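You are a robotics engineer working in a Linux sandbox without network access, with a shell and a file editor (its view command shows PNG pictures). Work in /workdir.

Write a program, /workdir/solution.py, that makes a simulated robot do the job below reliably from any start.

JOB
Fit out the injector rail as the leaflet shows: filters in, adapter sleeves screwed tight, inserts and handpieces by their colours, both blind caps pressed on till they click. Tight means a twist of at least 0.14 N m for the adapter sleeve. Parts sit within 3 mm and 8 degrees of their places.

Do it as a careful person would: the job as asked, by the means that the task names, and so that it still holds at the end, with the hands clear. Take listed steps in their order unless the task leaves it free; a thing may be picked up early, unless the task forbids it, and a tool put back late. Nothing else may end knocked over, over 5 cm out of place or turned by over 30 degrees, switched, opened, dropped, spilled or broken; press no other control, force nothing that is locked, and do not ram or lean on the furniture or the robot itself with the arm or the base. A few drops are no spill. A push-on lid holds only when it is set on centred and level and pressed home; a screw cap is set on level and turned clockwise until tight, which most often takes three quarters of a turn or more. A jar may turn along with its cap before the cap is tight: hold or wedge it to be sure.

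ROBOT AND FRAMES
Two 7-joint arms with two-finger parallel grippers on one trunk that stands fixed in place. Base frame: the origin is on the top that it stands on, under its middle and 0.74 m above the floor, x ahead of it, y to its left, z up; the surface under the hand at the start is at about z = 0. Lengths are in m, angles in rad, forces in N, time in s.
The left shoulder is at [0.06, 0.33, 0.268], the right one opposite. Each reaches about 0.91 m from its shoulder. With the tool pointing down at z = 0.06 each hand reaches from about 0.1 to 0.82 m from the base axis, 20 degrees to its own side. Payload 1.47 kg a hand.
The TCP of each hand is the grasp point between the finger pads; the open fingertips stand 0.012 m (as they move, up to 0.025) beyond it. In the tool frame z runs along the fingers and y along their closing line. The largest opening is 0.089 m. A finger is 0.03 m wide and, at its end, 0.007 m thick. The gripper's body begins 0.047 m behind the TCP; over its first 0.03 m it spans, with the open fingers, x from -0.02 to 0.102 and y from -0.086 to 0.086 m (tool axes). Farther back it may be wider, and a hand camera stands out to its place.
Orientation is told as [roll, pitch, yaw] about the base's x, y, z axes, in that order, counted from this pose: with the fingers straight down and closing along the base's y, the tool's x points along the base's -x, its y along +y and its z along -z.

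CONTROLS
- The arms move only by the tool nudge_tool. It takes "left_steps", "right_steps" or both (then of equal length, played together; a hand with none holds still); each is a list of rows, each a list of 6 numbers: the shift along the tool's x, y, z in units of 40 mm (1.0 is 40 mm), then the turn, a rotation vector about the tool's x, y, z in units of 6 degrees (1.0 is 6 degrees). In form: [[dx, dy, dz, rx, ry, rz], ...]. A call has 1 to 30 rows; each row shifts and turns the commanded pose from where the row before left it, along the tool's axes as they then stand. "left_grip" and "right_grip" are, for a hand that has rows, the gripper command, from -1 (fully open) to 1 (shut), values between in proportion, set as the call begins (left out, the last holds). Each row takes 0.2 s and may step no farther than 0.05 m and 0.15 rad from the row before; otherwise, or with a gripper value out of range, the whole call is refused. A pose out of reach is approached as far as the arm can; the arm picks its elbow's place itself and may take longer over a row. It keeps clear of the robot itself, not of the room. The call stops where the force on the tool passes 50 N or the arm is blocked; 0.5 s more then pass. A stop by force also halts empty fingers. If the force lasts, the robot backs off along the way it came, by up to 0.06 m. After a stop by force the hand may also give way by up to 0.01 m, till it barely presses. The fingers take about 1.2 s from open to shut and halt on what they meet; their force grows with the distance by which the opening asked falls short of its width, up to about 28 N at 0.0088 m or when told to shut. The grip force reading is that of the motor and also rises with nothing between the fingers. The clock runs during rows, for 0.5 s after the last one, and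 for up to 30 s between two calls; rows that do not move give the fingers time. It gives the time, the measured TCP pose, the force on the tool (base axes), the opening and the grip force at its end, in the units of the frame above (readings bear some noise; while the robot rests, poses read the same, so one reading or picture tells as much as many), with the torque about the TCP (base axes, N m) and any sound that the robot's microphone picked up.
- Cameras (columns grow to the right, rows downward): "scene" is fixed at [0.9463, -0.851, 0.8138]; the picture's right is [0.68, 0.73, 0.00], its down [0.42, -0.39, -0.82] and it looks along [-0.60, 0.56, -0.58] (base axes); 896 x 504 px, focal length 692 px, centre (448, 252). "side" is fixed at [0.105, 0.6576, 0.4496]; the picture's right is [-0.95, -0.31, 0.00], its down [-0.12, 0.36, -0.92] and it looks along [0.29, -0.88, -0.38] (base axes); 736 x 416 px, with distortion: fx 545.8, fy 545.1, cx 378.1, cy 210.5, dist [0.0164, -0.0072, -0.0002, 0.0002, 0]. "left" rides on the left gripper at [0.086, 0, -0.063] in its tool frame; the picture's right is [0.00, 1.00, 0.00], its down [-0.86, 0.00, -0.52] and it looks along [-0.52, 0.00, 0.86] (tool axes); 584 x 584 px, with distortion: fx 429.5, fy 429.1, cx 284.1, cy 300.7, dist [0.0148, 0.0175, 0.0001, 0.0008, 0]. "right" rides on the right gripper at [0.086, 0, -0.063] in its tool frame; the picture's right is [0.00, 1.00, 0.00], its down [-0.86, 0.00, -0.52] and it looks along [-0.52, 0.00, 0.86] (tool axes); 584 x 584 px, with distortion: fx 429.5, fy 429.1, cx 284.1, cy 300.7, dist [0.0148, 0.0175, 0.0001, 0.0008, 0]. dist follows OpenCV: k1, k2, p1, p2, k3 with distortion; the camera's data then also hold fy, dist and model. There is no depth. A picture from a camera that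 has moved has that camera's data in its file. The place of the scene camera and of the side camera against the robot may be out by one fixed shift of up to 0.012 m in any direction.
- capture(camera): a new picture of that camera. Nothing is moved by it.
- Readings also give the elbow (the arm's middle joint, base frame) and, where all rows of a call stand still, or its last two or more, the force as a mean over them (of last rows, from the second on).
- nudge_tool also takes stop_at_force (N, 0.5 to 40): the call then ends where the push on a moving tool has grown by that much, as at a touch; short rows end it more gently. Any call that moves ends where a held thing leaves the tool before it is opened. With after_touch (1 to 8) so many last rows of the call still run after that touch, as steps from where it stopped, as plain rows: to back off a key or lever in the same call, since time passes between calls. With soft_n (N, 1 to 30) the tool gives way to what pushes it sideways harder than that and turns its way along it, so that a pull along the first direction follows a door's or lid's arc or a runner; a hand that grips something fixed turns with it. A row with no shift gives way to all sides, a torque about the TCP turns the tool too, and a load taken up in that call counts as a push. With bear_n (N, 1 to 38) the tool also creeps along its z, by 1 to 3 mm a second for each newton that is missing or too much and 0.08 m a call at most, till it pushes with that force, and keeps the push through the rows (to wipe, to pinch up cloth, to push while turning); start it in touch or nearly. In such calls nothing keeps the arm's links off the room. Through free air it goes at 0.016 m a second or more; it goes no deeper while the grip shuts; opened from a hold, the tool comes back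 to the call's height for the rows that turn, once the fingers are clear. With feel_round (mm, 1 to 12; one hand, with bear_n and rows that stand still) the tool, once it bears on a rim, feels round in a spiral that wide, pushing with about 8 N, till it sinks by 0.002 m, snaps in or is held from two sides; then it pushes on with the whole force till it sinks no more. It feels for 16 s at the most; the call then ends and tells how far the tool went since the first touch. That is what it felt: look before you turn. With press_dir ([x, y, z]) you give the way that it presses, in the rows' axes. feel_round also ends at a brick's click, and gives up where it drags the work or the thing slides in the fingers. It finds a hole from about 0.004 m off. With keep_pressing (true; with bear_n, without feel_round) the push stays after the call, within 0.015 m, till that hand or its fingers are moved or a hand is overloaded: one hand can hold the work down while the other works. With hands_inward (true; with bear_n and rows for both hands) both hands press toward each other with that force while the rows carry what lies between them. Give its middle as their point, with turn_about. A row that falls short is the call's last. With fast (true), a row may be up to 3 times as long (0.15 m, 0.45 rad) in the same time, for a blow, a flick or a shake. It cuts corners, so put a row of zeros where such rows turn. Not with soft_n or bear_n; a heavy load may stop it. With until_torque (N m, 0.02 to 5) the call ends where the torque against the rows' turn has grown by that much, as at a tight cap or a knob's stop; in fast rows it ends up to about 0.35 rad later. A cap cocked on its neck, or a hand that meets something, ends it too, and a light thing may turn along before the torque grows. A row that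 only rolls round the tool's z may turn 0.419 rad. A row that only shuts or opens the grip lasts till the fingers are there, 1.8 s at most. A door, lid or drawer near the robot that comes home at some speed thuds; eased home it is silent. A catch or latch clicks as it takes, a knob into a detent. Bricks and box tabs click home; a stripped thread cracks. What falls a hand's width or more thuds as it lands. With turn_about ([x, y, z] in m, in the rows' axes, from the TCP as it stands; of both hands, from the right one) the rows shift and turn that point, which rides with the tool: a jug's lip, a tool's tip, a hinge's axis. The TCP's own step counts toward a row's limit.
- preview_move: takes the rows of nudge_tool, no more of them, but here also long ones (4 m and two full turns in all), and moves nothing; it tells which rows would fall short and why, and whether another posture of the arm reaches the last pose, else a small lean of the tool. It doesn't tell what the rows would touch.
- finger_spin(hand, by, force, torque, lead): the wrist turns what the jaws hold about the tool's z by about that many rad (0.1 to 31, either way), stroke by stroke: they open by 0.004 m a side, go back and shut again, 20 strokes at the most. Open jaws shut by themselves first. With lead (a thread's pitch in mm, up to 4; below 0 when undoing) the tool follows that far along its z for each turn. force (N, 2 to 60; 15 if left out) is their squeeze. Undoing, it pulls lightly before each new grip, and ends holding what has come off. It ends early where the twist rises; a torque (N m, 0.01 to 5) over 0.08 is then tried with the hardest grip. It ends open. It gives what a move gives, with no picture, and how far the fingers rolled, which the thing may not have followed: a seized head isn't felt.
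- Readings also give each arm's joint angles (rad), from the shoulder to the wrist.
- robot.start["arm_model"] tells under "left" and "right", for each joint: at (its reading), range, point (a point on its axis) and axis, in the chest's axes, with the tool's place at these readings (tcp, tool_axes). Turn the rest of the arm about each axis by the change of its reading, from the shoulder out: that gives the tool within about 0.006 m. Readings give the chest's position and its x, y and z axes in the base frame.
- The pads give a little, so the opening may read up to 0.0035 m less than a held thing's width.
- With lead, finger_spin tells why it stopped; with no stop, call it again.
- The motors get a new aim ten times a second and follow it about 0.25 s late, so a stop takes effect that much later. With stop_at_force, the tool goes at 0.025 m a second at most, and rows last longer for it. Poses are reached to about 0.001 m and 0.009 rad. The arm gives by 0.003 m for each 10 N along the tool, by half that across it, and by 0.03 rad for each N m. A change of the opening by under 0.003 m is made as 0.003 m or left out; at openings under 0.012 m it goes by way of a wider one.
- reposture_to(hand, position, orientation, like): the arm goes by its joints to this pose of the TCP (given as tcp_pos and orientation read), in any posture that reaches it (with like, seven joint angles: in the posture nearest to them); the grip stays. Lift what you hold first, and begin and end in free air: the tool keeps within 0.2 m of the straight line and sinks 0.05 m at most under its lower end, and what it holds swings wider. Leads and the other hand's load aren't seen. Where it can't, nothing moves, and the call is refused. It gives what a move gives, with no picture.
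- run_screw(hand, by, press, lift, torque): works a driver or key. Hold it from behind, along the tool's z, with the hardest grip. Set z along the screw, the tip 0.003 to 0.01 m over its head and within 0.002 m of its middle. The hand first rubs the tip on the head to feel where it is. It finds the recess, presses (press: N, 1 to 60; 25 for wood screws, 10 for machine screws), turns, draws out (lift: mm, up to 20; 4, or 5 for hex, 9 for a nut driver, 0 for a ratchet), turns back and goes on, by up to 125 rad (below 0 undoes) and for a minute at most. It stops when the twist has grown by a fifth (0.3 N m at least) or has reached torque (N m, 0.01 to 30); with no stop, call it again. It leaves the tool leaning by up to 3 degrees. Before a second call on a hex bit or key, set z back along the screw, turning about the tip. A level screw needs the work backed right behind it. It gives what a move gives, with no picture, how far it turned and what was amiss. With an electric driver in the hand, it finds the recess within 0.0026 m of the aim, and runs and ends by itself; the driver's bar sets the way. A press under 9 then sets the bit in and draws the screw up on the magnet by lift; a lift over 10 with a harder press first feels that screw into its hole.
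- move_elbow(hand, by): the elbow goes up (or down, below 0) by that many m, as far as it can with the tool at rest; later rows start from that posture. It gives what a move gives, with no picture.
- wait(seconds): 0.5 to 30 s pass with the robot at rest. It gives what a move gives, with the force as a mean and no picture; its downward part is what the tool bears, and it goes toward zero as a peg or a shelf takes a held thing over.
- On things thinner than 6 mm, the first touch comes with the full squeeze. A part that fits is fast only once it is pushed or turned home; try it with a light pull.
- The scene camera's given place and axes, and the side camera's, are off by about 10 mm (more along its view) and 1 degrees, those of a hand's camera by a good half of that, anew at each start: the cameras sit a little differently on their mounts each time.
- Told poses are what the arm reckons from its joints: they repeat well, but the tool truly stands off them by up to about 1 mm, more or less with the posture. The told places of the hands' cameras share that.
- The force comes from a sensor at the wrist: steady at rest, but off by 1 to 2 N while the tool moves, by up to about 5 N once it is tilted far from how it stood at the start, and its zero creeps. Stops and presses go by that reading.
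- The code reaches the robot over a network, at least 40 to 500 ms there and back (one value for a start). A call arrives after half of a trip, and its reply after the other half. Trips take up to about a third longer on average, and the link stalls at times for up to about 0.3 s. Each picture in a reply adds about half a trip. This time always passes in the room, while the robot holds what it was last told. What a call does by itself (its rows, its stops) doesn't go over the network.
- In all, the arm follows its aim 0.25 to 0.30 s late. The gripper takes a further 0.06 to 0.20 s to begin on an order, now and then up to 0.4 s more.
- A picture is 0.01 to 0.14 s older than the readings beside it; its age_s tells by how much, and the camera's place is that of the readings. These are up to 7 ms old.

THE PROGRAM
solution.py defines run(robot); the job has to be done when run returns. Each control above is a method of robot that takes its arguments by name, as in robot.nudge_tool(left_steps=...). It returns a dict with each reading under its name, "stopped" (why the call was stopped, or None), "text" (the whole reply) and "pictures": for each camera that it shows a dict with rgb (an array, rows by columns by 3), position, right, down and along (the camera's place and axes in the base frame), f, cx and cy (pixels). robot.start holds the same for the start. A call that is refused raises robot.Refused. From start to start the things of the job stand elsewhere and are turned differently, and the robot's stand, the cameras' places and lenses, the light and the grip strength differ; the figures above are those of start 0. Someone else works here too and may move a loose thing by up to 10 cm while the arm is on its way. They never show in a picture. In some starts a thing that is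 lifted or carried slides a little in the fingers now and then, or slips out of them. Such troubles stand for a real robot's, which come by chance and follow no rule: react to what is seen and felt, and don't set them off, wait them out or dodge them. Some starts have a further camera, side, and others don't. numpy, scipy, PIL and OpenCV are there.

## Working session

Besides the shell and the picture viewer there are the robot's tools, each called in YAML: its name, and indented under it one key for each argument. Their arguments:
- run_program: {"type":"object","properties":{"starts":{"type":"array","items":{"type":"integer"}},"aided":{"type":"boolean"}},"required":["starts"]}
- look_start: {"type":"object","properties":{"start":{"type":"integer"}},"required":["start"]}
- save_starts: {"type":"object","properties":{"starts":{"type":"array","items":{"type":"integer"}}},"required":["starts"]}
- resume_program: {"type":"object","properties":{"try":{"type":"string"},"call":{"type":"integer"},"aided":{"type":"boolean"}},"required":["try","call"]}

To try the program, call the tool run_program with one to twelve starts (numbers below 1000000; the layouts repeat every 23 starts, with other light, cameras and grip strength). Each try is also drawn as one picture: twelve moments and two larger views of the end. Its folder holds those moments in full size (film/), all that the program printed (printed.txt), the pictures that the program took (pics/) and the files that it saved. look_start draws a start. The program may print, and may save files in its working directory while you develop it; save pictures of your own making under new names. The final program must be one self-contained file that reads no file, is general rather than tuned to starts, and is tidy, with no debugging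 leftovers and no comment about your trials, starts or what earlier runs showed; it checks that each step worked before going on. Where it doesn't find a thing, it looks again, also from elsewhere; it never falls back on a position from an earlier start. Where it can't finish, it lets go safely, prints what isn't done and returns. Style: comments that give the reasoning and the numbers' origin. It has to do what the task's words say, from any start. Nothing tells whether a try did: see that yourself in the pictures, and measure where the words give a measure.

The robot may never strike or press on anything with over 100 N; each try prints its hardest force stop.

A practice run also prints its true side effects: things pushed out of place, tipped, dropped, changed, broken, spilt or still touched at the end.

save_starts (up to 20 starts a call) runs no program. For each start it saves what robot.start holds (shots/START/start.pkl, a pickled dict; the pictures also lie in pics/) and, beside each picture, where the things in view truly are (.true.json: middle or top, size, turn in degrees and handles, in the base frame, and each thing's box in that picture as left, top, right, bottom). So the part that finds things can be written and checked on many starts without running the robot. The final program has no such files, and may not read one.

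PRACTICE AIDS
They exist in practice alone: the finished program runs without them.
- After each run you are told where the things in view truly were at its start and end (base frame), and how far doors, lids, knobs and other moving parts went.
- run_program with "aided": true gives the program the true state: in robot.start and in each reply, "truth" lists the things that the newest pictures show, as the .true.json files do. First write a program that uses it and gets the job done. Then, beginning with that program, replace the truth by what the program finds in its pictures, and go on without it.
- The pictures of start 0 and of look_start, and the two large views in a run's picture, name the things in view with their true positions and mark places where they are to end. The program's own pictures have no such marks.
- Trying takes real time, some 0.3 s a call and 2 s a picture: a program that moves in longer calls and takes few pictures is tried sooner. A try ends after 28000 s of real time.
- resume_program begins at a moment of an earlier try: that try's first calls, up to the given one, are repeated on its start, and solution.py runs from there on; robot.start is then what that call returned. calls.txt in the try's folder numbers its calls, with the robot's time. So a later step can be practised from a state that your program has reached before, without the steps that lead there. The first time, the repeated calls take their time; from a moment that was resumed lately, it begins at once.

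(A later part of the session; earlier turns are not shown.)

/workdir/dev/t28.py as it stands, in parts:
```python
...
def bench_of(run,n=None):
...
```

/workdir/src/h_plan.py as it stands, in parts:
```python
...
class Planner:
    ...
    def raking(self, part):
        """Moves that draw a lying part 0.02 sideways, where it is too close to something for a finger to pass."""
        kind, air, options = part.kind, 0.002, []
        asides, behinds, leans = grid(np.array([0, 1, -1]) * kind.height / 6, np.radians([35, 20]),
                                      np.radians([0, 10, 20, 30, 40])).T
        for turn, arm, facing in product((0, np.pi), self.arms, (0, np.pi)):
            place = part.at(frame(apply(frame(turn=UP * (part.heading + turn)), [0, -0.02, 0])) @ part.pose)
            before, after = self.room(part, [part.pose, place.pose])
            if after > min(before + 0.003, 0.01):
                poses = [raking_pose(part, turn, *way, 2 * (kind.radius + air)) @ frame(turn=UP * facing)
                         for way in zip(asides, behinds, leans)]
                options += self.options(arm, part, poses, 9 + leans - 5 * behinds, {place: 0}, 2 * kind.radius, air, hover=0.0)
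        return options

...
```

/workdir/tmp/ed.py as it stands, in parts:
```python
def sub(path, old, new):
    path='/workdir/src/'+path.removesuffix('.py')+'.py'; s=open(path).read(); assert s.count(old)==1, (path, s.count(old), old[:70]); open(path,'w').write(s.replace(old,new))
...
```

```bash
cd /workdir/tmp && python3 - <<'E'
from ed import *
sub('h_plan','np.radians([35, 20]),','np.radians([50, 35, 20]),')
sub('h_plan','9 + leans - 5 * behinds','11 + leans - 5 * behinds')
E
cd .. && cat src/a_head.py src/b_shapes.py src/c_view.py
```

```text
"""Fits out the injector rail as its leaflet shows.

Everything is found with the two hand cameras. Each camera is first calibrated against its own
fingers, then the bench is surveyed from above, and the parts go on in the leaflet's order: filters,
sleeves, blind caps, inserts, handpieces. Each part is looked at again just before it is taken,
measured in the fingers, lowered by touch, and checked afterwards. A part that has been moved or has
slipped from the fingers is looked for, stood up again if it has fallen over, and fitted anew.

Lengths are in m, angles in rad, forces in N. A pose is a 4 x 4 matrix. A part's own frame has its
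origin in the middle of its underside and z up along its axis.
"""
from dataclasses import dataclass
from functools import lru_cache
from itertools import combinations, islice, product

import cv2
import numpy as np
from numpy.linalg import inv, norm
from scipy import ndimage
from scipy.optimize import least_squares
from scipy.spatial import ConvexHull
from scipy.spatial.transform import Rotation

UP = np.array([0.0, 0.0, 1.0])


def frame(shift=(0, 0, 0), turn=(0, 0, 0)):
    """The pose with this origin and this rotation vector."""
    pose = np.eye(4)
    pose[:3, :3] = cv2.Rodrigues(np.array(turn, float))[0]
    pose[:3, 3] = shift
    return pose


def apply(pose, points):
    return np.asarray(points) @ pose[:3, :3].T + pose[:3, 3]


def circle(radius, z=0.0, count=40):
    angle = np.arange(count) * 2 * np.pi / count
    return np.c_[radius * np.cos(angle), radius * np.sin(angle), np.full(count, z)]


def grid(*axes):
    return np.stack(np.meshgrid(*axes, indexing="ij"), -1).reshape(-1, len(axes))


def raised(pose, height):
    return frame([0, 0, height]) @ pose


def apart(a, b):
    """The distance between two points as seen from above."""
    return norm(a[:2] - b[:2])


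def yaw_of(pose):
    return np.arctan2(-pose[0, 1], pose[1, 1])


def turn_between(a, b):
    return Rotation.from_matrix(a[:3, :3].T @ b[:3, :3]).as_rotvec()


def block(pose, half_x, half_y, low, high, rounding=0.0):
    """A box about the pose's z axis, grown sideways by rounding (a cylinder if it is only that)."""
    return inv(pose @ frame([0, 0, (low + high) / 2])), np.array([half_x, half_y, (high - low) / 2]), rounding


def clearance(points, blocks, enough=0.06):
    """For each set of points (the last axis but one), its least distance from the blocks; 0 or less inside.

    Heights are known better than places, so a gap above a block counts double.
    """
    least, flat = np.full(points.shape[:-2], enough), points.reshape(-1, 3)
    corners = grid(*np.c_[flat.min(0), flat.max(0)])
    for into, half, rounding in blocks:
        bounds = apply(into, corners)
        if (np.maximum(bounds.min(0), -bounds.max(0)) < half + rounding + enough).all():
            out = np.maximum(abs(apply(into, points)) - half, 0)
            side = np.hypot(out[..., 0], out[..., 1]) - rounding
            distance = np.where(out[..., 2] > 0, np.hypot(np.maximum(side, 0), 2 * out[..., 2]), side)
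            least = np.minimum(least, distance.min(-1))
    return least


class Setback(Exception):
    """A step did not go as planned; the part is tried again from a fresh look, and in another way."""


class Upset(Setback):
    """Something has moved or slipped; the way it was tried was not to blame."""


class Loss(Upset):
    """The part has left the fingers."""


# The hand camera in the tool frame, as the robot's description gives it (tilted by 31.16 degrees).
CAMERA = frame([0.086, 0, -0.063], [0, -np.radians(31.16), 0]) @ frame(turn=[0, 0, np.pi / 2])


def tip_depth(width):
    """How far the fingertips stand beyond the TCP: 0.012 when open, on links 0.055 long."""
    return np.sqrt(0.055 ** 2 - (width / 2 - 0.009) ** 2) - 0.030


# ---------------------------------------------------------------------------------------------
# What the things look like. All sizes were measured in close, calibrated hand-camera pictures.
# ---------------------------------------------------------------------------------------------

@dataclass(frozen=True)
class Kind:
    name: str
    radius: float
    height: float
    middle: float       # height of the point by which it is found: its middle, or that of a handpiece's coloured band
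    rest: float         # height of its underside where it waits (on the bench or in its holder)
    seat: float         # height of its underside once it is fitted
    mouth: float        # height of the rim that it goes into or onto
    slack: float        # first touch no higher than this above the seat: it is in, not on that rim
    reach: float        # how far above its underside the fingertips end when they take it
    body: tuple = ()    # (radius, z) of the circles that make its silhouette
    belts: tuple = ()   # circles round its side, of which only the near half shows
    rim: tuple = ()     # the circle that shows on its upper end
    hole: tuple = ()    # and the one on its underside
    streaks: tuple = ()  # stretches of its side where lines run along it
    grooves: tuple = ()  # and where they run round it
    sunk: float = 0.0   # how deep it stands in its holder
    slope: float = 0.0  # how its axis rises when it lies on its side
    squash: float = 0.0  # rubber is held this much under its width, all else with a full squeeze


FILTER = Kind("filter", 0.006, 0.024, 0.012, rest=0.004, seat=0.034, mouth=0.046, slack=0.004, reach=0.0155, sunk=0.008,
              body=((0.005, 0.0), (0.006, 0.0015), (0.006, 0.0225), (0.005, 0.024)), rim=(0.005, 0.024), hole=(0.005, 0.0))
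SLEEVE = Kind("sleeve", 0.016, 0.043, 0.0215, rest=0.0, seat=0.0345, mouth=0.046, slack=0.007, reach=0.026,
              body=((0.016, 0.0), (0.016, 0.0418)), rim=(0.0133, 0.0412), hole=(0.011, 0.0),
              streaks=((0.001, 0.022),), grooves=((0.0235, 0.0305),))
CAP = Kind("cap", 0.014, 0.02, 0.01, rest=0.0, seat=0.034, mouth=0.046, slack=0.009, reach=0.006, squash=0.004,
           body=((0.0134, 0.0), (0.014, 0.0005), (0.014, 0.018), (0.0125, 0.0198)))
INSERT = Kind("insert", 0.016, 0.026, 0.013, rest=0.0, seat=0.063, mouth=0.0775, slack=0.006, reach=0.0165, squash=0.004,
              body=((0.0123, 0.0017), (0.0159, 0.0157), (0.0159, 0.0259)), rim=(0.01, 0.0246), slope=0.26)
HANDPIECE = Kind("handpiece", 0.0095, 0.119, 0.0368, rest=0.006, seat=0.066, mouth=0.089, slack=0.005, reach=0.052,
                 sunk=0.024, belts=((0.0095, 0.0014), (0.0098, 0.0308), (0.0098, 0.0427)),
                 streaks=((0.0, 0.031), (0.064, 0.11)))

HUES = {"red": 0, "yellow": 47, "green": 138, "blue": 218}   # degrees, with the bench taken as grey
PORTS = np.array([[0, 0.06 * (2.5 - k), 0.0455] for k in range(6)])   # their rims, in the rail's frame
UPENDED, LYING, UPRIGHT = -1, 0, 1   # a part's stance; a quarter turn takes it from one to the next


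@dataclass(eq=False)
class Part:
    kind: Kind
    colour: str     # a key of HUES, or "" for filters, sleeves and caps
    pose: np.ndarray
    score: float = 0.0

    @property
    def pos(self):
        return self.pose[:3, 3]

    @property
    def mark(self):
        return apply(self.pose, UP * self.kind.middle)

    @property
    def stance(self):
        return int(self.pose[2, 2] / 0.95)

    @property
    def heading(self):
        """As seen from above: where its own x points if it is upright, and its upper end if it is lying."""
        return yaw_of(self.pose)

    def overlaps(self, other):
        return apart(self.mark, other.mark) < self.kind.radius + other.kind.radius - 0.004

    def at(self, pose):
        return Part(self.kind, self.colour, pose)

    def resting(self, spot, heading, stance, floor=0.0):
        """The same part as it would rest on this spot: on the bench, or on something that is floor high."""
        kind = self.kind
        z = {UPENDED: kind.height - kind.middle, LYING: kind.radius, UPRIGHT: kind.middle}[stance]
        rise = np.arcsin(self.pose[2, 2]) if kind.slope and stance == self.stance == LYING else stance * np.pi / 2
        return self.at(tilted(kind, [*spot[:2], floor + z], heading, rise))

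    @property
    def floor(self):
        """The height of what it rests on."""
        return self.mark[2] - self.resting(self.mark, 0, self.stance).mark[2]

    def __str__(self):
        return f"{self.colour} {self.kind.name}".strip()


def tilted(kind, mark, heading, rise):
    """The pose of a part with its middle at the mark and its axis rising by that angle towards heading."""
    return frame(mark, UP * heading) @ frame(turn=[0, np.pi / 2 - rise, 0]) @ frame(-UP * kind.middle)


def strokes(lines, step):
    """Points and tangents along straight edges; the ends are left out, as corners are rounded."""
    points, tangents = [], []
    for a, b in np.array(lines, float):
        count = max(2, int(norm(b - a) / step))
        points.append(a + (b - a) * np.linspace(0.15, 0.85, count)[:, None])
        tangents.append(np.tile((b - a) / norm(b - a), (count, 1)))
    return np.vstack(points), np.vstack(tangents)


def finger_outline(width):
    """The fingers' edges that the hand camera sees against the bench, in the tool frame."""
    y, z = width / 2, tip_depth(width) - 0.0025
    lines = [[(0.016, y + 0.002, z), (0.016, y + 0.0069, z)],
             [(0.016, y + 0.0069, z), (0.016, y + 0.0069, z - 0.014)],
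             [(0.0145, y, z + 0.0012), (-0.0145, y, z + 0.0012)],
             [(-0.0145, y, z + 0.0012), (-0.0145, y, z - 0.03)]]
    if width < 0.05:   # only then does the block on a finger's back stand out from behind it
        lines += [[(0.0082, y + 0.0095, z - 0.0092), (0.0082, y + 0.0138, z - 0.0092)],
                  [(0.0082, y + 0.0138, z - 0.0092), (0.0082, y + 0.0138, z - 0.027)]]
    return strokes(np.concatenate([lines, np.multiply(lines, [1, -1, 1])]), 0.0015)


def part_outline(kind, eye):
    """Points and tangents of the edges that a camera at eye sees of a part; all in the part's frame."""
    along = np.cross(UP, circle(1.0))
    off_axis = norm(eye[:2])

    def sides(circles):
        """The two lines where the sight grazes each straight stretch between these circles."""
        return [strokes([[(r * np.cos(a), r * np.sin(a), z) for z in (low, high)]], 0.003)
                for (r, low), (upper_r, high) in zip(circles, circles[1:]) if abs(r - upper_r) < 0.0005 and off_axis > r
                for a in np.arctan2(eye[1], eye[0]) + np.arccos(r / off_axis) * np.array([-1, 1])]

    near = circle(1.0) @ eye > 0.25 * off_axis
    # The circle on an end counts where it is seen at least 3 mm wide.
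    pieces = [(circle(*ring), along) for ring, end in ((kind.rim, 1), (kind.hole, -1))
              if ring and 2 * ring[0] * end * (eye[2] - ring[1]) > 0.003 * off_axis]
    pieces += [(circle(r, z)[near], along[near]) for r, z in kind.belts] + sides(kind.belts)
    if kind.body:
        points, tangents = map(np.vstack, zip(*[(circle(r, z), along) for r, z in kind.body], *sides(kind.body)))
        # The silhouette is what lies on the convex hull as seen from the eye.
        seen = (points - eye) @ np.linalg.svd([eye])[2].T
        flat = seen[:, 1:] / seen[:, :1]
        faces = ConvexHull(flat).equations
        outer = (flat @ faces[:, :2].T + faces[:, 2]).max(1) > -1e-4
        pieces.append((points[outer], tangents[outer]))
    return tuple(map(np.vstack, zip(*pieces)))


def markings(kind, eye):
    """The lines on a part's steel where it faces the eye: points and tangents of the streaks, and of the grooves."""
    ring = circle(kind.radius, count=24)
    ring = ring[ring @ eye > 0.8 * kind.radius * norm(eye[:2])]
    found = []
    for stretches, tangents in ((kind.streaks, np.tile(UP, (len(ring), 1))), (kind.grooves, np.cross(UP, ring) / kind.radius)):
        levels = [z for low, high in stretches for z in np.arange(low + 0.001, high, 0.0015)]
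        if levels:
            found.append((np.vstack([ring + UP * z for z in levels]), np.tile(tangents, (len(levels), 1))))
    return found


def lying_pattern(kind, heading):
    """A lying part as seen from above, in the form that View.matches takes: sides and streaks that stop at its ends."""
    def pattern(x, y, cell):
        turned = (x + 1j * y) * np.exp(-1j * heading)
        beyond, off = abs(turned.real) - kind.height / 2, abs(turned.imag) / kind.radius
        along = np.maximum(abs(off - 1) * kind.radius < max(cell, 0.001), 0.3 * (off < 1) * bool(kind.streaks))
        along = along * np.select([beyond < 0, beyond < 0.002, beyond < 0.007], [1, 0, -1.5])
        return (((abs(beyond) < 0.0015) & (off < 0.8)) - along) * np.exp(2j * heading)

    return pattern


# ---------------------------------------------------------------------------------------------
# Pictures
# ---------------------------------------------------------------------------------------------

def slopes(rgb, scale=1.0):
    """Edge direction as a doubled angle (cos, sin), near length 1 on any clear edge and near 0 elsewhere.

    Steel is brighter or darker than its background by turns, so only the direction is of use.
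    Slopes under 0.03 of the bench's brightness per pixel are mostly grain.
    """
    dx, dy = cv2.Sobel(rgb, -1, 1, 0) * (scale / 8), cv2.Sobel(rgb, -1, 0, 1) * (scale / 8)
    xx, yy, xy = (dx * dx).mean(2), (dy * dy).mean(2), (dx * dy).mean(2)
    return np.dstack([xx - yy, 2 * xy]) / (xx + yy + 0.03 ** 2)[..., None]


class View:
    """A hand camera's picture, freed of distortion and colour cast, with the hand's pose and opening."""

    def __init__(self, picture, hand, width, mount):
        self.hand, self.width = hand, width
        self.screens = []   # blocks of known things, which hide what lies behind them
        self.lens = np.array([[picture["f"], 0, picture["cx"]],
                              [0, picture.get("fy", picture["f"]), picture["cy"]], [0, 0, 1]], float)
        self.size = np.array(picture["rgb"].shape[1::-1])
        maps = cv2.initUndistortRectifyMap(self.lens, np.array(picture.get("dist", np.zeros(5)), float), None,
                                           self.lens, tuple(self.size.tolist()), cv2.CV_32FC1)
        rgb = cv2.remap(picture["rgb"].astype(np.float32), *maps, cv2.INTER_CUBIC, borderMode=cv2.BORDER_REPLICATE)
        # Above the fingers the picture is mostly grey bench, which sets the white and the unit of brightness.
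        rgb = np.maximum(rgb, 1)
        self.rgb = rgb / np.median(rgb[:self.size[1] * 2 // 3].reshape(-1, 3), axis=0)
        smooth = cv2.GaussianBlur(self.rgb, (0, 0), 0.8)
        self.grey = smooth.mean(2)
        self.slopes = {blur: cv2.GaussianBlur(slopes(smooth), (0, 0), blur) for blur in (0.5, 1.5, 3)}
        hue, saturation, value = cv2.split(cv2.cvtColor(smooth, cv2.COLOR_RGB2HSV))
        # The parts' colours are saturated to 0.4 or more, the tooth block's to 0.3, and the filters' cream to 0.12.
        self.tinted = (saturation > 0.24) & (saturation * value > 0.1)
        vivid = (saturation > 0.38) & (saturation * value > 0.12)
        self.colours = {name: vivid & (abs((hue - h + 180) % 360 - 180) < 22) for name, h in HUES.items()}
        self.set_mount(mount)

    def set_mount(self, mount):
        """Takes the camera's pose in the tool frame, and marks the pixels that the fingers leave clear."""
        self.pose = self.hand @ mount
        self.pos = self.pose[:3, 3]
        self.from_base, self.from_tool = inv(self.pose), inv(mount)
        y, z = self.width / 2, tip_depth(self.width)
        plate = grid([-0.016, 0.016], [y, y + 0.007], [z - 0.0015, -0.04])
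        block = grid([-0.012, 0.011], [y, y + 0.016], [z - 0.011, -0.045])
        link = np.vstack([grid([-0.012, 0.016], [y, y + 0.022], [z - 0.035]), grid([0.016], [y, y + 0.055], [-0.045])])
        clear = np.ones(self.size[::-1], np.uint8)
        for corners in (plate, block, link):
            for side in (-1, 1):
                pixels = self.pixels(apply(self.from_tool, corners * [1, side, 1]))
                cv2.fillConvexPoly(clear, cv2.convexHull(pixels.astype(np.int32)), 0)
        self.clear = cv2.erode(clear, np.ones((5, 5)), borderValue=0) > 0

    def pixels(self, in_camera):
        scaled = in_camera @ self.lens.T
        return scaled[..., :2] / np.maximum(scaled[..., 2:], 1e-3)

    def project(self, points):
        return self.pixels(apply(self.from_base, points))

    def rays(self, pixels):
        rays = np.c_[pixels, np.ones(len(pixels))] @ inv(self.lens).T @ self.pose[:3, :3].T
        return rays / norm(rays, axis=1, keepdims=True)

    def on_level(self, pixel, z):
        ray = self.rays([pixel])[0]
        return self.pos + ray * (z - self.pos[2]) / min(ray[2], -0.05)

    def sample(self, image, pixels):
        index = np.clip(np.rint(pixels), 0, self.size - 1).astype(int)
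        return image[index[..., 1], index[..., 0]]

    def frames(self, points):
        """For each point, whether it lies in the picture and clear of the fingers."""
        return self.sample(self.clear, self.project(points))

    def shows(self, points):
        """For each point, whether it is in clear sight."""
        return self.frames(points) & (clearance(np.linspace(points, self.pos, 50, axis=1), self.screens) > 0)

    def at(self, image, points):
        """The image's values at those of the points that are in clear sight."""
        return self.sample(image, self.project(points))[self.shows(points)]

    def trace(self, to_camera, points, tangents):
        """Pixels and pixel normals of an outline."""
        pixels = self.pixels(apply(to_camera, points))
        along = self.pixels(apply(to_camera, points + 1e-4 * tangents)) - pixels
        along /= norm(along, axis=1, keepdims=True) + 1e-12
        return pixels, np.c_[-along[:, 1], along[:, 0]]

    def support(self, pixels, normals, blur):
        """How well the picture's edges run across these normals at these pixels, from -1 to 1."""
        doubled = np.c_[normals[:, 0] ** 2 - normals[:, 1] ** 2, 2 * normals[:, 0] * normals[:, 1]]
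        return (self.sample(self.slopes[blur], pixels) * doubled).sum(-1)

    def edges(self, pixels, normals, reach):
        """The best edge within reach pixels across an outline: where it is, and whether it is clear."""
        steps = np.arange(-reach - 2, reach + 2.01, 0.5)
        across = pixels[:, None] + steps[:, None] * normals[:, None]
        along = (normals[:, ::-1] * [1, -1])[:, None]
        profile = np.mean([cv2.remap(self.rgb, (across + k * along).astype(np.float32), None, cv2.INTER_LINEAR,
                                     borderMode=cv2.BORDER_REPLICATE) for k in (-1.5, 0, 1.5)], axis=0)
        slope = np.sqrt((ndimage.gaussian_filter1d(2 * profile, 1.4, axis=1, order=1) ** 2).mean(2))
        before, here, after = slope[:, 3:-5], slope[:, 4:-4], slope[:, 5:-3]
        peaks = here * (here >= before) * (here >= after)
        best = np.arange(len(pixels)), np.argmax(peaks * np.exp(-0.5 * (steps[4:-4] / reach) ** 2), axis=1)
        vertex = 0.5 * (before - after)[best] / ((before - 2 * here + after)[best] - 1e-9)
        offset = steps[4:-4][best[1]] + 0.5 * np.clip(vertex, -1, 1)
        inside = ((pixels > 4) & (pixels < self.size - 5)).all(1)
        return pixels + offset[:, None] * normals, inside & (peaks[best] > 0.025)

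    def matches(self, z, patterns, size, least, centre=None, span=0.36):
        """Where edges on the level z follow one of the patterns: (strength, middle, which one), strongest first.

        A pattern gives, for places x, y up to size from its middle, the doubled angle of the edge's normal as a
        complex number, and 0 where it has no edge.
        """
        pixel = (self.pos[2] - z) / self.lens[0, 0]
        cell = max(0.0004, 0.75 * pixel)
        centre = self.on_level(self.size / 2, z) if centre is None else centre
        corner, count = centre[:2] - span, int(2 * span / cell) + 1
        to_picture = self.lens @ self.from_base[:3] @ [[cell, 0, corner[0]], [0, cell, corner[1]], [0, 0, z], [0, 0, 1]]
        plan = cv2.warpPerspective(self.rgb, to_picture, (count, count), borderMode=cv2.BORDER_REPLICATE,
                                   flags=cv2.INTER_LINEAR | cv2.WARP_INVERSE_MAP)
        cos, sin = cv2.split(slopes(cv2.GaussianBlur(plan, (0, 0), 0.5 * pixel / cell), pixel / cell))
        half = int(size / cell) + 2
        y, x = np.mgrid[-half:half + 1, -half:half + 1] * cell
        kernels = [kernel / abs(kernel).sum() for kernel in (pattern(x, y, cell) for pattern in patterns)]
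        each = np.array([cv2.filter2D(cos, -1, kernel.real) + cv2.filter2D(sin, -1, kernel.imag) for kernel in kernels])
        match, found = each.max(0), []
        for i, j in np.argwhere(((match >= cv2.dilate(match, np.ones((half, half)))) & (match > least))[3:-3, 3:-3]):
            patch = match[i:i + 7, j:j + 7]
            row, column = ndimage.center_of_mass(np.maximum(patch - 0.85 * patch[3, 3], 0))
            middle = np.r_[corner + cell * np.array([j + column, i + row]), z]
            if self.frames(middle + circle(size)).mean() > 0.8:
                found.append((float(patch[3, 3]), middle, each[:, i + 3, j + 3].argmax()))
        return sorted(found, key=lambda match: -match[0])

    def rings(self, z, inner, outer, least, *where):
        """The middles of level rings at height z with edges between two radii, strongest first."""
        def ring(x, y, cell):
            r = np.hypot(x, y)
            return np.clip(np.minimum(r - inner, outer - r) / cell + 0.5, 0, 1) * np.exp(2j * np.arctan2(y, x))

        return [middle for _, middle, _ in self.matches(z, [ring], outer, least, *where)]

    def blobs(self, mask, z, smallest, largest):
        """Middles, taken at height z, of the mask's patches whose area lies between two sizes (m^2)."""
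        _, _, stats, middles = cv2.connectedComponentsWithStats((mask & self.clear).astype(np.uint8))
        for area, middle in zip(stats[1:, cv2.CC_STAT_AREA], middles[1:]):
            point = self.on_level(middle, z)
            depth = apply(self.from_base, point)[2]
            if smallest < area * (depth / self.lens[0, 0]) ** 2 < largest and norm(point - self.pos) < 0.65:
                yield point
```

```bash
cd /workdir && cat src/d_find.py
```

```text
# ---------------------------------------------------------------------------------------------
# Finding things in pictures
# ---------------------------------------------------------------------------------------------

def face_of(view, part):
    """Points that show the part's own colour: on the end that is up, or on the near side of its middle."""
    kind = part.kind
    if kind is HANDPIECE or part.stance == LYING:
        eye = apply(inv(part.pose), view.pos)[:2]
        near = circle(1.0)[:, :2] @ eye >= 0.6 * norm(eye)
        return np.vstack([circle(min(kind.radius, 0.01), kind.middle + z)[near] for z in (-0.003, 0, 0.003)])
    if part.stance == UPENDED:
        return circle(0.6 * kind.radius, 0.002)
    return circle(kind.radius * (0.85 if kind is INSERT else 0.6), kind.height)


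def colour_support(view, part, poses):
    """For a coloured part in each of these like poses, the share of its face that shows its colour.

    Bare steel follows a handpiece's band, which tells it from the insert under it, so colour there counts against it.
    """
    def share(points):
        return view.sample(view.colours[part.colour], view.project([apply(pose, points) for pose in poses])).mean(1)

    face = face_of(view, part)
    return share(face) - (part.kind is HANDPIECE) * share(face + 0.012 * UP)


def marking_support(view, kind, poses):
    """For a part in each of these like poses, how well its streaks show, and how well its grooves."""
    support = []
    for points, tangents in markings(kind, apply(inv(poses[0]), view.pos)):
        _, normals = view.trace(view.from_base @ poses[0], points, tangents)
        support.append(view.support(view.project([apply(pose, points) for pose in poses]), normals, 1.5).mean(1))
    return np.array(support).reshape(-1, len(poses))


def fit_part(view, part, moved, spread, trials=None, above=-1.0):
    """The part with its outline laid onto the picture's edges; its score is the share of the outline that fits.

    moved(x) is its pose for a few free numbers x, which are 0 for the pose it has and likely to lie within
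    spread of that. The best of the trials for x is the start. The outline counts from z = above up.
    """
    x = np.zeros(len(spread))
    for reach in (3, 2, 1.5) if trials is None else (None, 3, 2, 1.5):
        points, tangents = part_outline(part.kind, apply(inv(moved(x)), view.pos))
        shown = view.shows(apply(moved(x), points)) & (points[:, 2] > above)
        points, tangents = points[shown], tangents[shown]
        if len(points) < max(10, 0.3 * len(shown)):
            return part.at(part.pose)
        pixels, normals = view.trace(view.from_base @ moved(x), points, tangents)
        if reach is None:
            poses = [moved(trial) for trial in trials]
            merit = view.support(view.project([apply(pose, points) for pose in poses]), normals, 1.5).mean(1)
            if part.colour:
                merit += colour_support(view, part, poses)
            elif part.stance == LYING:
                merit += 0.3 * marking_support(view, part.kind, poses).sum(0)
            x = trials[merit.argmax()]
            continue
        found, clear = view.edges(pixels, normals, reach)

        def misfit(y):
            return ((view.project(apply(moved(y), points)) - found) * normals).sum(1)[clear]

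        # Neighbouring points err alike, so the outline counts as eight measurements, each good to half a pixel.
        weight = np.sqrt(8 / len(points))
        x = least_squares(lambda y: np.r_[weight * np.arctan(misfit(y) / 0.5), y / spread], x, x_scale=spread).x
    pixels, normals = view.trace(view.from_base @ moved(x), points, tangents)
    fits = (abs(misfit(x)) < 1) & (view.support(pixels, normals, 0.5)[clear] > 0.2)
    return Part(part.kind, part.colour, moved(x), float(fits.sum() / len(points)))


def darker(view, part, inner, outer, z):
    """How bright a small circle across the part's axis is against a wider one."""
    inside, outside = (view.sample(view.grey, view.project(apply(part.pose, circle(r, z)))) for r in (inner, outer))
    return np.percentile(inside, 5) / np.percentile(outside, 25)


def bore_shows(view, sleeve):
    """Whether a standing sleeve's bore shows dark in its floor; it does to 25 or 35 degrees off the axis."""
    return darker(view, sleeve, 0.0015, 0.006, 0.028 if sleeve.stance == UPRIGHT else 0.025) < 0.6


def coloured_like(view, part):
    """Whether the picture's colours at the part's place are those of its kind."""
    kind, face = part.kind, apply(part.pose, face_of(view, part))
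    grey = view.at(view.grey, face)
    if len(grey) <= 0.3 * len(face):
        return False
    if kind is HANDPIECE:   # from a steep angle only half of the band shows, but on the rail an empty insert gives 0.7
        return colour_support(view, part, [part.pose])[0] > (0.8 if part.pos[2] > 0.05 else 0.35)
    if kind is INSERT:
        return view.at(view.colours[part.colour], face).mean() > 0.8
    if view.at(view.tinted, face).mean() > 0.3:
        return False
    if kind is CAP:     # where the rail's shade fills the picture, all else comes out brighter
        round_it = view.sample(view.grey, view.project(part.mark + circle(0.024)))
        return np.percentile(grey, 90) < 0.5 * max(1, np.percentile(round_it, 60))
    if kind is FILTER and part.stance == LYING:
        red, _, blue = view.at(view.rgb, face).mean(0)
        return grey.mean() > 0.75 and red > 1.04 * blue     # it is cream: 8 % redder than the bench
    if kind is FILTER:
        return np.percentile(grey, 10) > 0.75
    if part.stance == LYING:    # its knurls show, except within 40 degrees of its axis
        end_on = abs(part.pose[:3, 2] @ (view.pos - part.mark)) > 0.77 * norm(view.pos - part.mark)
        return marking_support(view, kind, [part.pose])[0, 0] > 0.15 or (end_on and part.score > 0.45)
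    rim = view.at(view.grey, part.pos * [1, 1, 0] + circle(0.0148, part.mark[2] + kind.middle))
    # Its rim mirrors the room and is mostly bright; with a good outline it need only be lighter than a cap.
    return len(rim) > 10 and np.percentile(rim, 75) > (0.45 if part.score > 0.5 else 0.65)


def looks_like(view, part):
    """Whether the part's outline fits well enough and its colours are right."""
    needed = 0.45
    if not part.colour and 0.01 < part.floor < 0.033:
        needed = 0.7     # it has come down on a holder or on the rail, which have many edges of their own
    elif part.kind is SLEEVE and part.stance == LYING and marking_support(view, SLEEVE, [part.pose])[0, 0] > 0.45:
        needed = 0.15    # its sides mirror the bench and vanish against it, but nothing else has such clear knurls
    elif part.kind is SLEEVE and (part.stance == LYING or bore_shows(view, part)):
        needed = 0.3     # its steel may hardly stand out from the bench
    elif part.kind is HANDPIECE and part.stance == UPRIGHT and part.pos[2] < 0.002:
        needed = 0.38    # and so may a handpiece's foot
    elif part.kind is CAP and part.mark[2] < 0.02:
        needed = 0.75    # on the grey bench it shows nearly all of its outline, other black things up to 0.7 of it
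    elif part.kind is INSERT and part.stance != UPRIGHT:
        needed = 0.6     # an outline that is turned wrongly fits up to that
    return part.score >= needed and coloured_like(view, part)


def locate(view, part, within):
    """The part as this picture shows it, if it is within that distance of where it is thought to be; or None."""
    kind = part.kind
    step = max(0.001, 1.5 * norm(part.mark - view.pos) / view.lens[0, 0])
    span = np.linspace(-within, within, 1 + 2 * int(np.ceil(within / step)))
    if part.stance == LYING:
        seen = fit_lying(view, part, span)
    else:
        hidden = -1     # the height up to which it is sunk in its holder or its seat
        if part.stance == UPRIGHT and part.pos[2] > 0.002:
            hidden = kind.sunk if part.pos[2] < 0.02 else 0 if kind in (SLEEVE, CAP) else kind.mouth - kind.seat
        seen = fit_part(view, part, lambda x: frame([*x, 0]) @ part.pose, [0.01, 0.01], grid(span, span), hidden)
    return seen if looks_like(view, seen) else None


def fit_lying(view, part, span):
    """A part most often lies flat, but a handpiece may be propped on something and an insert rest on its flange."""
    # Its ends show well from afar, and it rolls only sideways, so its place along its axis is known to 0.008.
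    kind, along = part.kind, span[abs(span) < 0.0085]
    level = kind.radius if kind is HANDPIECE else part.mark[2]

    def moved(x):
        shift, turn, tilt, lift = np.r_[x[:2], 0], x[2], *np.r_[x[3:], 0, 0][:2]
        mark = view.on_level(view.project(apply(frame(part.mark, UP * part.heading), shift)), level + lift)
        return tilted(kind, mark, part.heading + turn, kind.slope + tilt)

    seen = other = fit_part(view, part, moved, [0.01, 0.01, 0.2], grid(along, span, [-0.12, 0, 0.12]))
    if seen.score < 0.6 and kind is HANDPIECE:
        trials = grid(along[::2], span[::2], [-0.1, 0, 0.1], [-0.4, -0.2, 0, 0.2, 0.4], [0.008, 0.016, 0.024, 0.032])
        other = fit_part(view, part, moved, [0.01, 0.01, 0.2, 0.3, 0.02], trials)
    elif seen.score < 0.7 and kind is INSERT:
        other = fit_part(view, part, moved, [0.01, 0.01, 0.2, 0.3], grid(along, span, [-0.12, 0, 0.12], [-kind.slope]))
    return other if other.score > seen.score + 0.2 else seen


def either_way_up(view, part, within):
    """As locate, for a part that may have fallen and be the other way round from what is thought."""
    def merit(way):
        if way.stance == LYING:
            return way.score + marking_support(view, way.kind, [way.pose]).sum()
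        if way.kind is CAP:     # both ways have one outline, but the hole is darker than the rim
            return (darker(view, way, 0.005, 0.012, CAP.height * (way.stance == UPRIGHT)) - 0.65) * way.stance
        return way.score

    seen = locate(view, part, within)
    if part.kind in (FILTER, HANDPIECE):    # the one is alike at both ends, the other is not mistaken
        return seen
    other = locate(view, part.resting(part.mark, part.heading + np.pi, -part.stance, part.floor), within)
    return other if other and (not seen or merit(other) > merit(seen) + 0.05) else seen


def see_held(view, part):
    """The held part as it sits now: it may have slid between the pads or swung about them."""
    pads = view.hand @ frame(apply(inv(view.hand) @ part.pose, UP * part.kind.reach))

    def moved(x):
        return pads @ frame([x[0], 0, 0], [0, x[2], 0]) @ inv(pads) @ part.pose @ frame(-UP * x[1])

    unmoved = fit_part(view, part, moved, [0.0005, 0.001, 0.02])
    trials = grid(np.arange(-0.004, 0.0041, 0.001), np.arange(-0.006, 0.4 * part.kind.height, 0.001), [-0.12, 0, 0.12])
    slid = fit_part(view, part, moved, [0.001, 0.02, 0.05], trials)
    # What it was when the fingers closed on it is known better than a picture tells, unless that no longer fits.
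    return slid if slid.score > max(unmoved.score + 0.25, 0.6) else part


def standing(view, kind, colour, middle, within):
    """The part that stands at this mark, in its holder or on the bench; or None.

    A holder is dark grey round it and the bench light grey: teeth and printed pictures have neither.
    """
    radius, top = {FILTER: (0.012, 0.012), HANDPIECE: (0.018, 0.03)}.get(kind, (0.024, 0.0))
    places = [(kind.rest, top, view.grey < 0.72), (0, 0, view.grey > 0.72)] if kind.sunk else [(0, 0, True)]
    for rest, level, fitting in places:
        point = view.on_level(view.project(middle), middle[2] + rest - kind.rest) * [1, 1, 0]
        round_it = view.at(fitting & ~view.tinted, point + circle(radius, level))
        if len(round_it) > 20 and round_it.mean() > 0.55:
            return locate(view, Part(kind, colour, frame(point + UP * rest)), within)
    return None


def lying_handpiece(view, colour, middle):
    """The handpiece that lies on its side with its band at this mark, or None."""
    middle = view.on_level(view.project(middle), HANDPIECE.radius)
    poses = [tilted(HANDPIECE, middle, heading, 0) for heading in np.radians(np.arange(0, 360, 3))]
    # Streaks of light run along its steel, which reaches twice as far beyond the band one way as the other.
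    support = [marking_support(view, HANDPIECE, [pose]).mean() for pose in poses]
    return locate(view, Part(HANDPIECE, colour, poses[np.argmax(support)]), 0.003) if max(support) > 0.25 else None


def seen_from_above(view, part):
    """The pose of an upright handpiece right under the camera: a bent one's glinting head sticks out over its body."""
    back = np.array([point for point in circle(0.0097, 0.04) if point[0] > -0.005])
    points, tangents = strokes([[(-0.003, y, 0.105), (-0.016, y, 0.105)] for y in (-0.005, 0.005)], 0.0005)
    points, tangents = np.vstack([points, back]), np.vstack([tangents, np.cross(UP, back) / 0.0097])
    head = grid(np.linspace(-0.014, -0.003, 6), np.linspace(-0.003, 0.003, 4), [0.105])
    glints = cv2.GaussianBlur(norm(view.slopes[0.5], axis=2), (0, 0), 1)
    shifts, matches = grid(*[np.linspace(-0.005, 0.005, 21)] * 2, [0])[:, None], []
    for heading in np.radians(np.arange(0, 360, 2)):
        pose = frame(part.pos, UP * heading)
        _, normals = view.trace(view.from_base @ pose, points, tangents)
        merit = (view.support(view.project(apply(pose, points) + shifts), normals, 1.5).mean(1)
                 + 0.5 * view.sample(glints, view.project(apply(pose, head) + shifts)).mean(1))
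        matches.append((merit.max(), frame(shifts[merit.argmax(), 0]) @ pose))
    return max(matches, key=lambda match: match[0])[1]


def best_of(parts):
    return max(filter(None, parts), key=lambda part: part.score, default=None)


def find_parts(view):
    """All parts that wait in this picture. The least ring strengths lie between those of parts and of look-alikes."""
    parts = [standing(view, SLEEVE, "", middle, 0.002) for middle in view.rings(0.0418, 0.0128, 0.0162, 0.4)
             if bore_shows(view, Part(SLEEVE, "", frame(middle * [1, 1, 0])))]
    parts += [standing(view, CAP, "", middle, 0.006) for middle in view.rings(0.012, 0.0125, 0.015, 0.2)]
    parts += [standing(view, FILTER, "", middle, 0.002) for middle in view.rings(0.027, 0.0045, 0.0065, 0.7)]
    for colour, mask in view.colours.items():
        parts += [standing(view, INSERT, colour, middle, 0.006) for middle in view.blobs(mask, 0.018, 2e-4, 15e-4)]
        for middle in view.blobs(mask, 0.043, 2e-5, 3.5e-4):
            # Only the band's near side shows, so an upright axis lies about 7 mm behind the patch.
            away = (middle - view.pos) * [1, 1, 0]
            parts.append(best_of([standing(view, HANDPIECE, colour, middle + 0.007 * away / norm(away), 0.006),
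                                  lying_handpiece(view, colour, middle)]))
    return [part for part in parts if part]


def find_fallen(view, kind, colour, floor, possible):
    """The short parts of this sort that have come down at that height, within 0.25 of the camera's foot."""
    sort, headings, where = Part(kind, colour, np.eye(4)), np.radians(np.arange(0, 180, 15)), (view.pos, 0.25)
    patterns = [lying_pattern(kind, heading) for heading in headings]
    # The pattern tells the heading of a long part; a squat one looks much the same across as along.
    guesses = [sort.resting(middle, heading, LYING, floor)
               for _, middle, k in view.matches(floor + 1.3 * kind.radius, patterns, kind.height / 2 + 0.007, 0.2, *where)
               for heading in (headings[k:k + 1] if kind.height > 2 * kind.radius else headings)]
    if kind is not FILTER:
        guesses += [sort.resting(middle, 0, UPENDED, floor)
                    for middle in view.rings(floor + kind.height, 0.7 * kind.radius, kind.radius, 0.2, *where)]
    # Model teeth and the corners of their block have bright colour round them.
    guesses = [guess for guess in filter(possible, guesses) if coloured_like(view, guess)
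               and view.sample(view.tinted, view.project(guess.mark + circle(0.026))).mean() < 0.3]
    found = filter(None, [either_way_up(view, guess, 0.006) for guess in guesses])
    return [part for part in found if kind is not SLEEVE or part.stance == LYING or bore_shows(view, part)]


def bare(view, spots, radius):
    """For each spot, whether the picture shows nothing but plain bench that far round it."""
    disc = grid(*[np.linspace(-radius, radius, 21)] * 2, [0])
    pixels = view.project(spots[:, None] + disc[norm(disc, axis=1) <= radius])
    plain = view.clear & ~view.tinted & (view.grey > 0.65) & (norm(view.slopes[1.5], axis=2) < 0.35)
    return view.sample(plain, pixels).all(1) & view.shows(spots) & (norm(spots - view.pos, axis=1) < 0.55)
```

```bash
cd /workdir && cat src/e_calibrate.py; sed -n 1,16p src/g_bench.py; grep -n "press_on ->" runs/035_start129/out.txt runs/035_start130/out.txt runs/034_start118/out.txt | head -12; grep -n "DROP\|SETBACK" runs/037_start133/out.txt | head; tail -5 runs/037_start133/printed.txt
```

```text
def find_rail(view):
    """The rail's pose, with x away from the robot, from a row of six evenly spaced port rims; or None."""
    rims = np.array(view.rings(PORTS[0, 2], 0.006, 0.0098, 0.3)[:30])
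    best, best_support = None, 0.3
    for a, b in combinations(rims, 2):
        # Before it is calibrated, a camera's scale may be off by 7 %. Glare may hide one of the rims.
        scale = norm(b - a) / 0.3
        if abs(scale - 1) > 0.1 or (norm(np.linspace(a, b, 6)[:, None] - rims, axis=2).min(1) < 0.004).sum() < 5:
            continue
        across = np.cross(b - a, UP)
        across *= np.sign(across @ (a + b))
        rail = frame((a + b) / 2 * [1, 1, 0], UP * np.arctan2(across[1], across[0]))
        # A loose part may stand in line with the ports, so the rail's edges must show at both ends.
        ends = [strokes([[(x, end * 0.13, 0.032), (x, end * 0.18, 0.032)] for x in (-0.02, 0.02)], 0.004) for end in (-1, 1)]
        support = min(view.support(*view.trace(view.from_base @ rail, points * [scale, scale, 1], tangents), 1.5).mean()
                      for points, tangents in ends)
        if support > best_support:
            best, best_support = rail, support
    return best


def finger_misfit(views, mount, reach):
    """Finds the fingers' edges near where this mount puts them; gives their misfit (pixels) for any mount."""
    matches = []
    for view in views:
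        points, tangents = finger_outline(view.width)
        pixels, normals = view.trace(inv(mount), points, tangents)
        found, clear = view.edges(pixels, normals, reach)
        matches.append((points[clear], found[clear], normals[clear]))
    points, found, normals = map(np.vstack, zip(*matches))
    return lambda other: ((views[0].pixels(apply(inv(other), points)) - found) * normals).sum(1)


def mount_from_fingers(views):
    """The camera's pose in the tool frame, from pictures of its own fingers at several openings."""
    # The told place is off by up to 10 mm across the view and 20 mm along it, and its axes by about 0.01 rad.
    across = np.arange(-0.016, 0.0161, 0.0012)
    shifts, support = grid(across, across, np.arange(-0.03, 0.031, 0.003)), 0
    for view in views:
        points, tangents = (rows[::3] for rows in finger_outline(view.width))
        _, normals = view.trace(inv(CAMERA), points, tangents)
        support += view.support(view.pixels(apply(inv(CAMERA), points) - shifts[:, None]), normals, 3).mean(1)
    x = np.r_[shifts[support.argmax()], 0, 0, 0]
    for reach in (6, 4, 2, 2):
        misfit = finger_misfit(views, CAMERA @ frame(x[:3], x[3:]), reach)
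        x = least_squares(lambda y: np.r_[misfit(CAMERA @ frame(y[:3], y[3:])) / 0.3, y[3:] / 0.01], x,
                          loss="cauchy", x_scale=1e-3).x
    return CAMERA @ frame(x[:3], x[3:])


def port_near(view, point, within):
    """The middle of the bare port's rim that this picture shows within that distance of the point, or None."""
    if view.frames(point + circle(0.012)).all():
        for middle in view.rings(point[2], 0.006, 0.0098, 0.35, point, within + 0.015):
            if apart(middle, point) < within:
                return middle
    return None


def mount_and_rail(views, mount, rail):
    """Refines both from pictures of the rail at four turns of the wrist.

    The fingers alone leave the camera's pitch uncertain by 0.01 rad; the ports must stay put while the
    wrist turns, which settles it. The weights are the scatter of each kind of measurement.
    """
    for within in (0.025, 0.006):
        sightings = []
        for view in views:
            view.set_mount(mount)
            for k, point in enumerate(apply(rail, PORTS)):
                middle = port_near(view, point, within)
                if middle is not None:
                    sightings.append((view, k, view.project(middle)))
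        if len({view for view, _, _ in sightings}) < 3 or len({k for _, k, _ in sightings}) < 3:
            raise Setback("too few of the rail's ports showed to calibrate a camera")
        fingers = finger_misfit(views, mount, 2)

        def misfit(x):
            moved, ports = mount @ frame(x[:3], x[3:6]), apply(rail @ frame(x[6:9], UP * x[9]), PORTS)
            seen = [view.pixels(apply(inv(view.hand @ moved), ports[k])) - pixel for view, k, pixel in sightings]
            return np.r_[fingers(moved), np.ravel(seen) / 0.5, x[8] / 0.0006]

        x = least_squares(misfit, np.zeros(10), loss="soft_l1", x_scale=1e-3).x
        mount, rail = mount @ frame(x[:3], x[3:6]), rail @ frame([x[6], x[7], 0], UP * x[9])
    return mount, rail


def read_labels(views, rail):
    """The colours of the labels under the four middle ports, on the rail's -x side; None unless all show."""
    colours = []
    for port in PORTS[1:5]:
        label = apply(rail, grid([-0.0204], port[1] + np.linspace(-0.01, 0.01, 7), [0.017, 0.02, 0.023]))
        facing = [view for view in views if apply(inv(rail), view.pos)[0] < -0.05]
        votes = {colour: sum(view.at(view.colours[colour], label).sum() for view in facing) for colour in HUES}
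        colour = max(votes, key=votes.get)
        if votes[colour] < max(10, 0.7 * sum(votes.values())):
            return None
        colours.append(colour)
    return colours if len(set(colours)) == 4 else None


def textured_points(views):
    """Points in space that two of the pictures show alike; most are print on a leaflet."""
    sift, features, points = cv2.SIFT_create(contrastThreshold=0.03), [], [np.zeros((0, 3))]
    for view in views:
        keys, looks = sift.detectAndCompute(np.uint8(np.clip(150 * view.grey, 0, 255)), np.uint8(view.clear))
        if len(keys) > 2:
            features.append((view, view.rays([key.pt for key in keys]), looks))
    for (a, rays_a, looks_a), (b, rays_b, looks_b) in combinations(features, 2):
        pairs = [(best.queryIdx, best.trainIdx) for best, second in cv2.BFMatcher().knnMatch(looks_a, looks_b, k=2)
                 if best.distance < 0.8 * second.distance]
        if pairs and norm(b.pos - a.pos) > 0.06:
            u, v = rays_a[[i for i, _ in pairs]], rays_b[[j for _, j in pairs]]
            normal = np.cross(u, v)
            square = (normal ** 2).sum(1) + 1e-12
            depth = (np.cross(b.pos - a.pos, v) * normal).sum(1) / square
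            meet = (abs(normal @ (b.pos - a.pos)) < 0.003 * np.sqrt(square)) & (depth > 0.1) & (depth < 0.8)
            points.append(a.pos + u[meet] * depth[meet, None])
    return np.vstack(points)


def find_leaflet(views):
    """The leaning leaflet: its pose (on its lower edge, y along it, z up the sheet) and half width; or None."""
    points = textured_points(views)
    points = points[(points[:, 2] > 0.01) & (points[:, 2] < 0.35)]
    if len(points) < 30:
        return None
    a, b, c = points[np.random.default_rng(0).integers(len(points), size=(3, 2000))]
    normals = np.cross(b - a, c - a)
    normals /= norm(normals, axis=1, keepdims=True) + 1e-12
    on_plane = abs(normals @ points.T - (normals * a).sum(1, keepdims=True)) < 0.004
    on_plane[(abs(normals[:, 2]) < 0.3) | (abs(normals[:, 2]) > 0.7)] = False   # it leans by 17 to 45 degrees
    sheet = points[on_plane[on_plane.sum(1).argmax()]]
    if len(sheet) < 30:
        return None
    middle = sheet.mean(0)
    normal = np.linalg.svd(sheet - middle, full_matrices=False)[2][2]
    normal *= -np.sign(normal[2])
    pose = frame(middle, UP * np.arctan2(normal[1], normal[0])) @ frame(turn=[0, -np.arcsin(normal[2]), 0])
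    ends = np.percentile(apply(inv(pose), sheet)[:, 1], [1, 99])
    # The print is 0.39 wide, and what did not show of it may lie at either end. Up to 0.045 of blank margin follows.
    half = max(np.ptp(ends) / 2, 0.39 - np.ptp(ends) / 2) + 0.045
    return pose @ frame([0, ends.mean(), -middle[2] / pose[2, 2]]), half


# ---------------------------------------------------------------------------------------------
# What stands where, and how near the hand comes to it
# ---------------------------------------------------------------------------------------------

AREA = np.array([[-0.08, 0], [0.34, 0.6]])   # where parts are looked for, in the rail's frame: its middle and half sizes


def skin(x, y, z, step):
    """Points on the faces of the box that spans these ranges."""
    points = grid(*[np.linspace(low, high, 2 + int((high - low) / step)) for low, high in (x, y, z)])
    return points[((points == points.min(0)) | (points == points.max(0))).any(1)]


@lru_cache
444:     take SETBACK the fingers did not close on it
445:     transfer SETBACK the fingers did not close on it
red insert: the fingers did not close on it
```

```bash
cd /workdir/dev && python3 - <<'E'
from t28 import *
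for run in ('037_start132','037_start134','037_start206','035_start129'):
    J,B=bench_of(run,3); P=inv(B.boards[0][0]); print(run,np.degrees(np.arccos(P[2,2])).round(1))
E
cd ..; for r in 035_start129 035_start130 034_start118; do echo $r; grep -n "DROP filter\|press_on\b.*->\|sits" runs/$r/out.txt | sed -E 's/ +/ /g' | head -12 | cut -c1-150; done
```

```text
037_start132 30.7
037_start134 29.7
037_start206 30.3
035_start129 29.4
035_start129
87: sits ( filter 1) -> True 0.1s
116: sits ( filter 2) -> True 0.2s
136:DROP filter 16 [ 0.2953 -0.1274 0.1416]
148: press_on -> -0.0043 0.0s
181: sits ( filter 3) -> True 0.1s
361:DROP filter 14 [ 0.3087 -0.1858 0.1406]
373: press_on -> -0.0046 0.0s
476: sits ( filter 4) -> True 0.2s
515: press_on -> 0.0004 0.0s
518: sits ( sleeve 1) -> True 0.2s
557: press_on -> 0.0007 0.0s
560: sits ( sleeve 2) -> True 0.2s
035_start130
87: sits ( filter 1) -> True 0.2s
116: sits ( filter 2) -> True 0.2s
136:DROP filter 2 [0.387 0.1018 0.1415]
148: press_on -> -0.0042 0.0s
181: sits ( filter 3) -> True 0.2s
278:201 524s r sits/look_from/bring/park/reposture [ 0.3 -0.5005 0.3597] w 0.0256 0.1 F [ 0.3 0.3 -0.3] q7 -0.6 
279:202 527s l sits/look_from/bring/reposture [ 0.1755 -0.2751 0.34 ] w 0.0888 0.1 F [-0.4 -0.1 -0.6] q7 -1.2 
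282: sits ( filter 4) -> True 0.4s
320: press_on -> -0.0004 0.0s
323: sits ( sleeve 1) -> True 0.2s
355: press_on -> -0.0046 0.0s
399: press_on -> -0.0005 0.0s
034_start118
87: sits ( filter 1) -> True 0.2s
116: sits ( filter 2) -> True 0.1s
136:DROP filter 8 [ 0.3516 -0.0248 0.1417]
148: press_on -> -0.0044 0.0s
181: sits ( filter 3) -> True 0.1s
273: sits ( filter 4) -> True 0.1s
312: press_on -> -0.0007 0.0s
315: sits ( sleeve 1) -> True 0.2s
347: press_on -> -0.0047 0.0s
396: press_on -> -0.0002 0.0s
399: sits ( sleeve 2) -> True 0.2s
440: press_on -> -0.0007 0.0s
```

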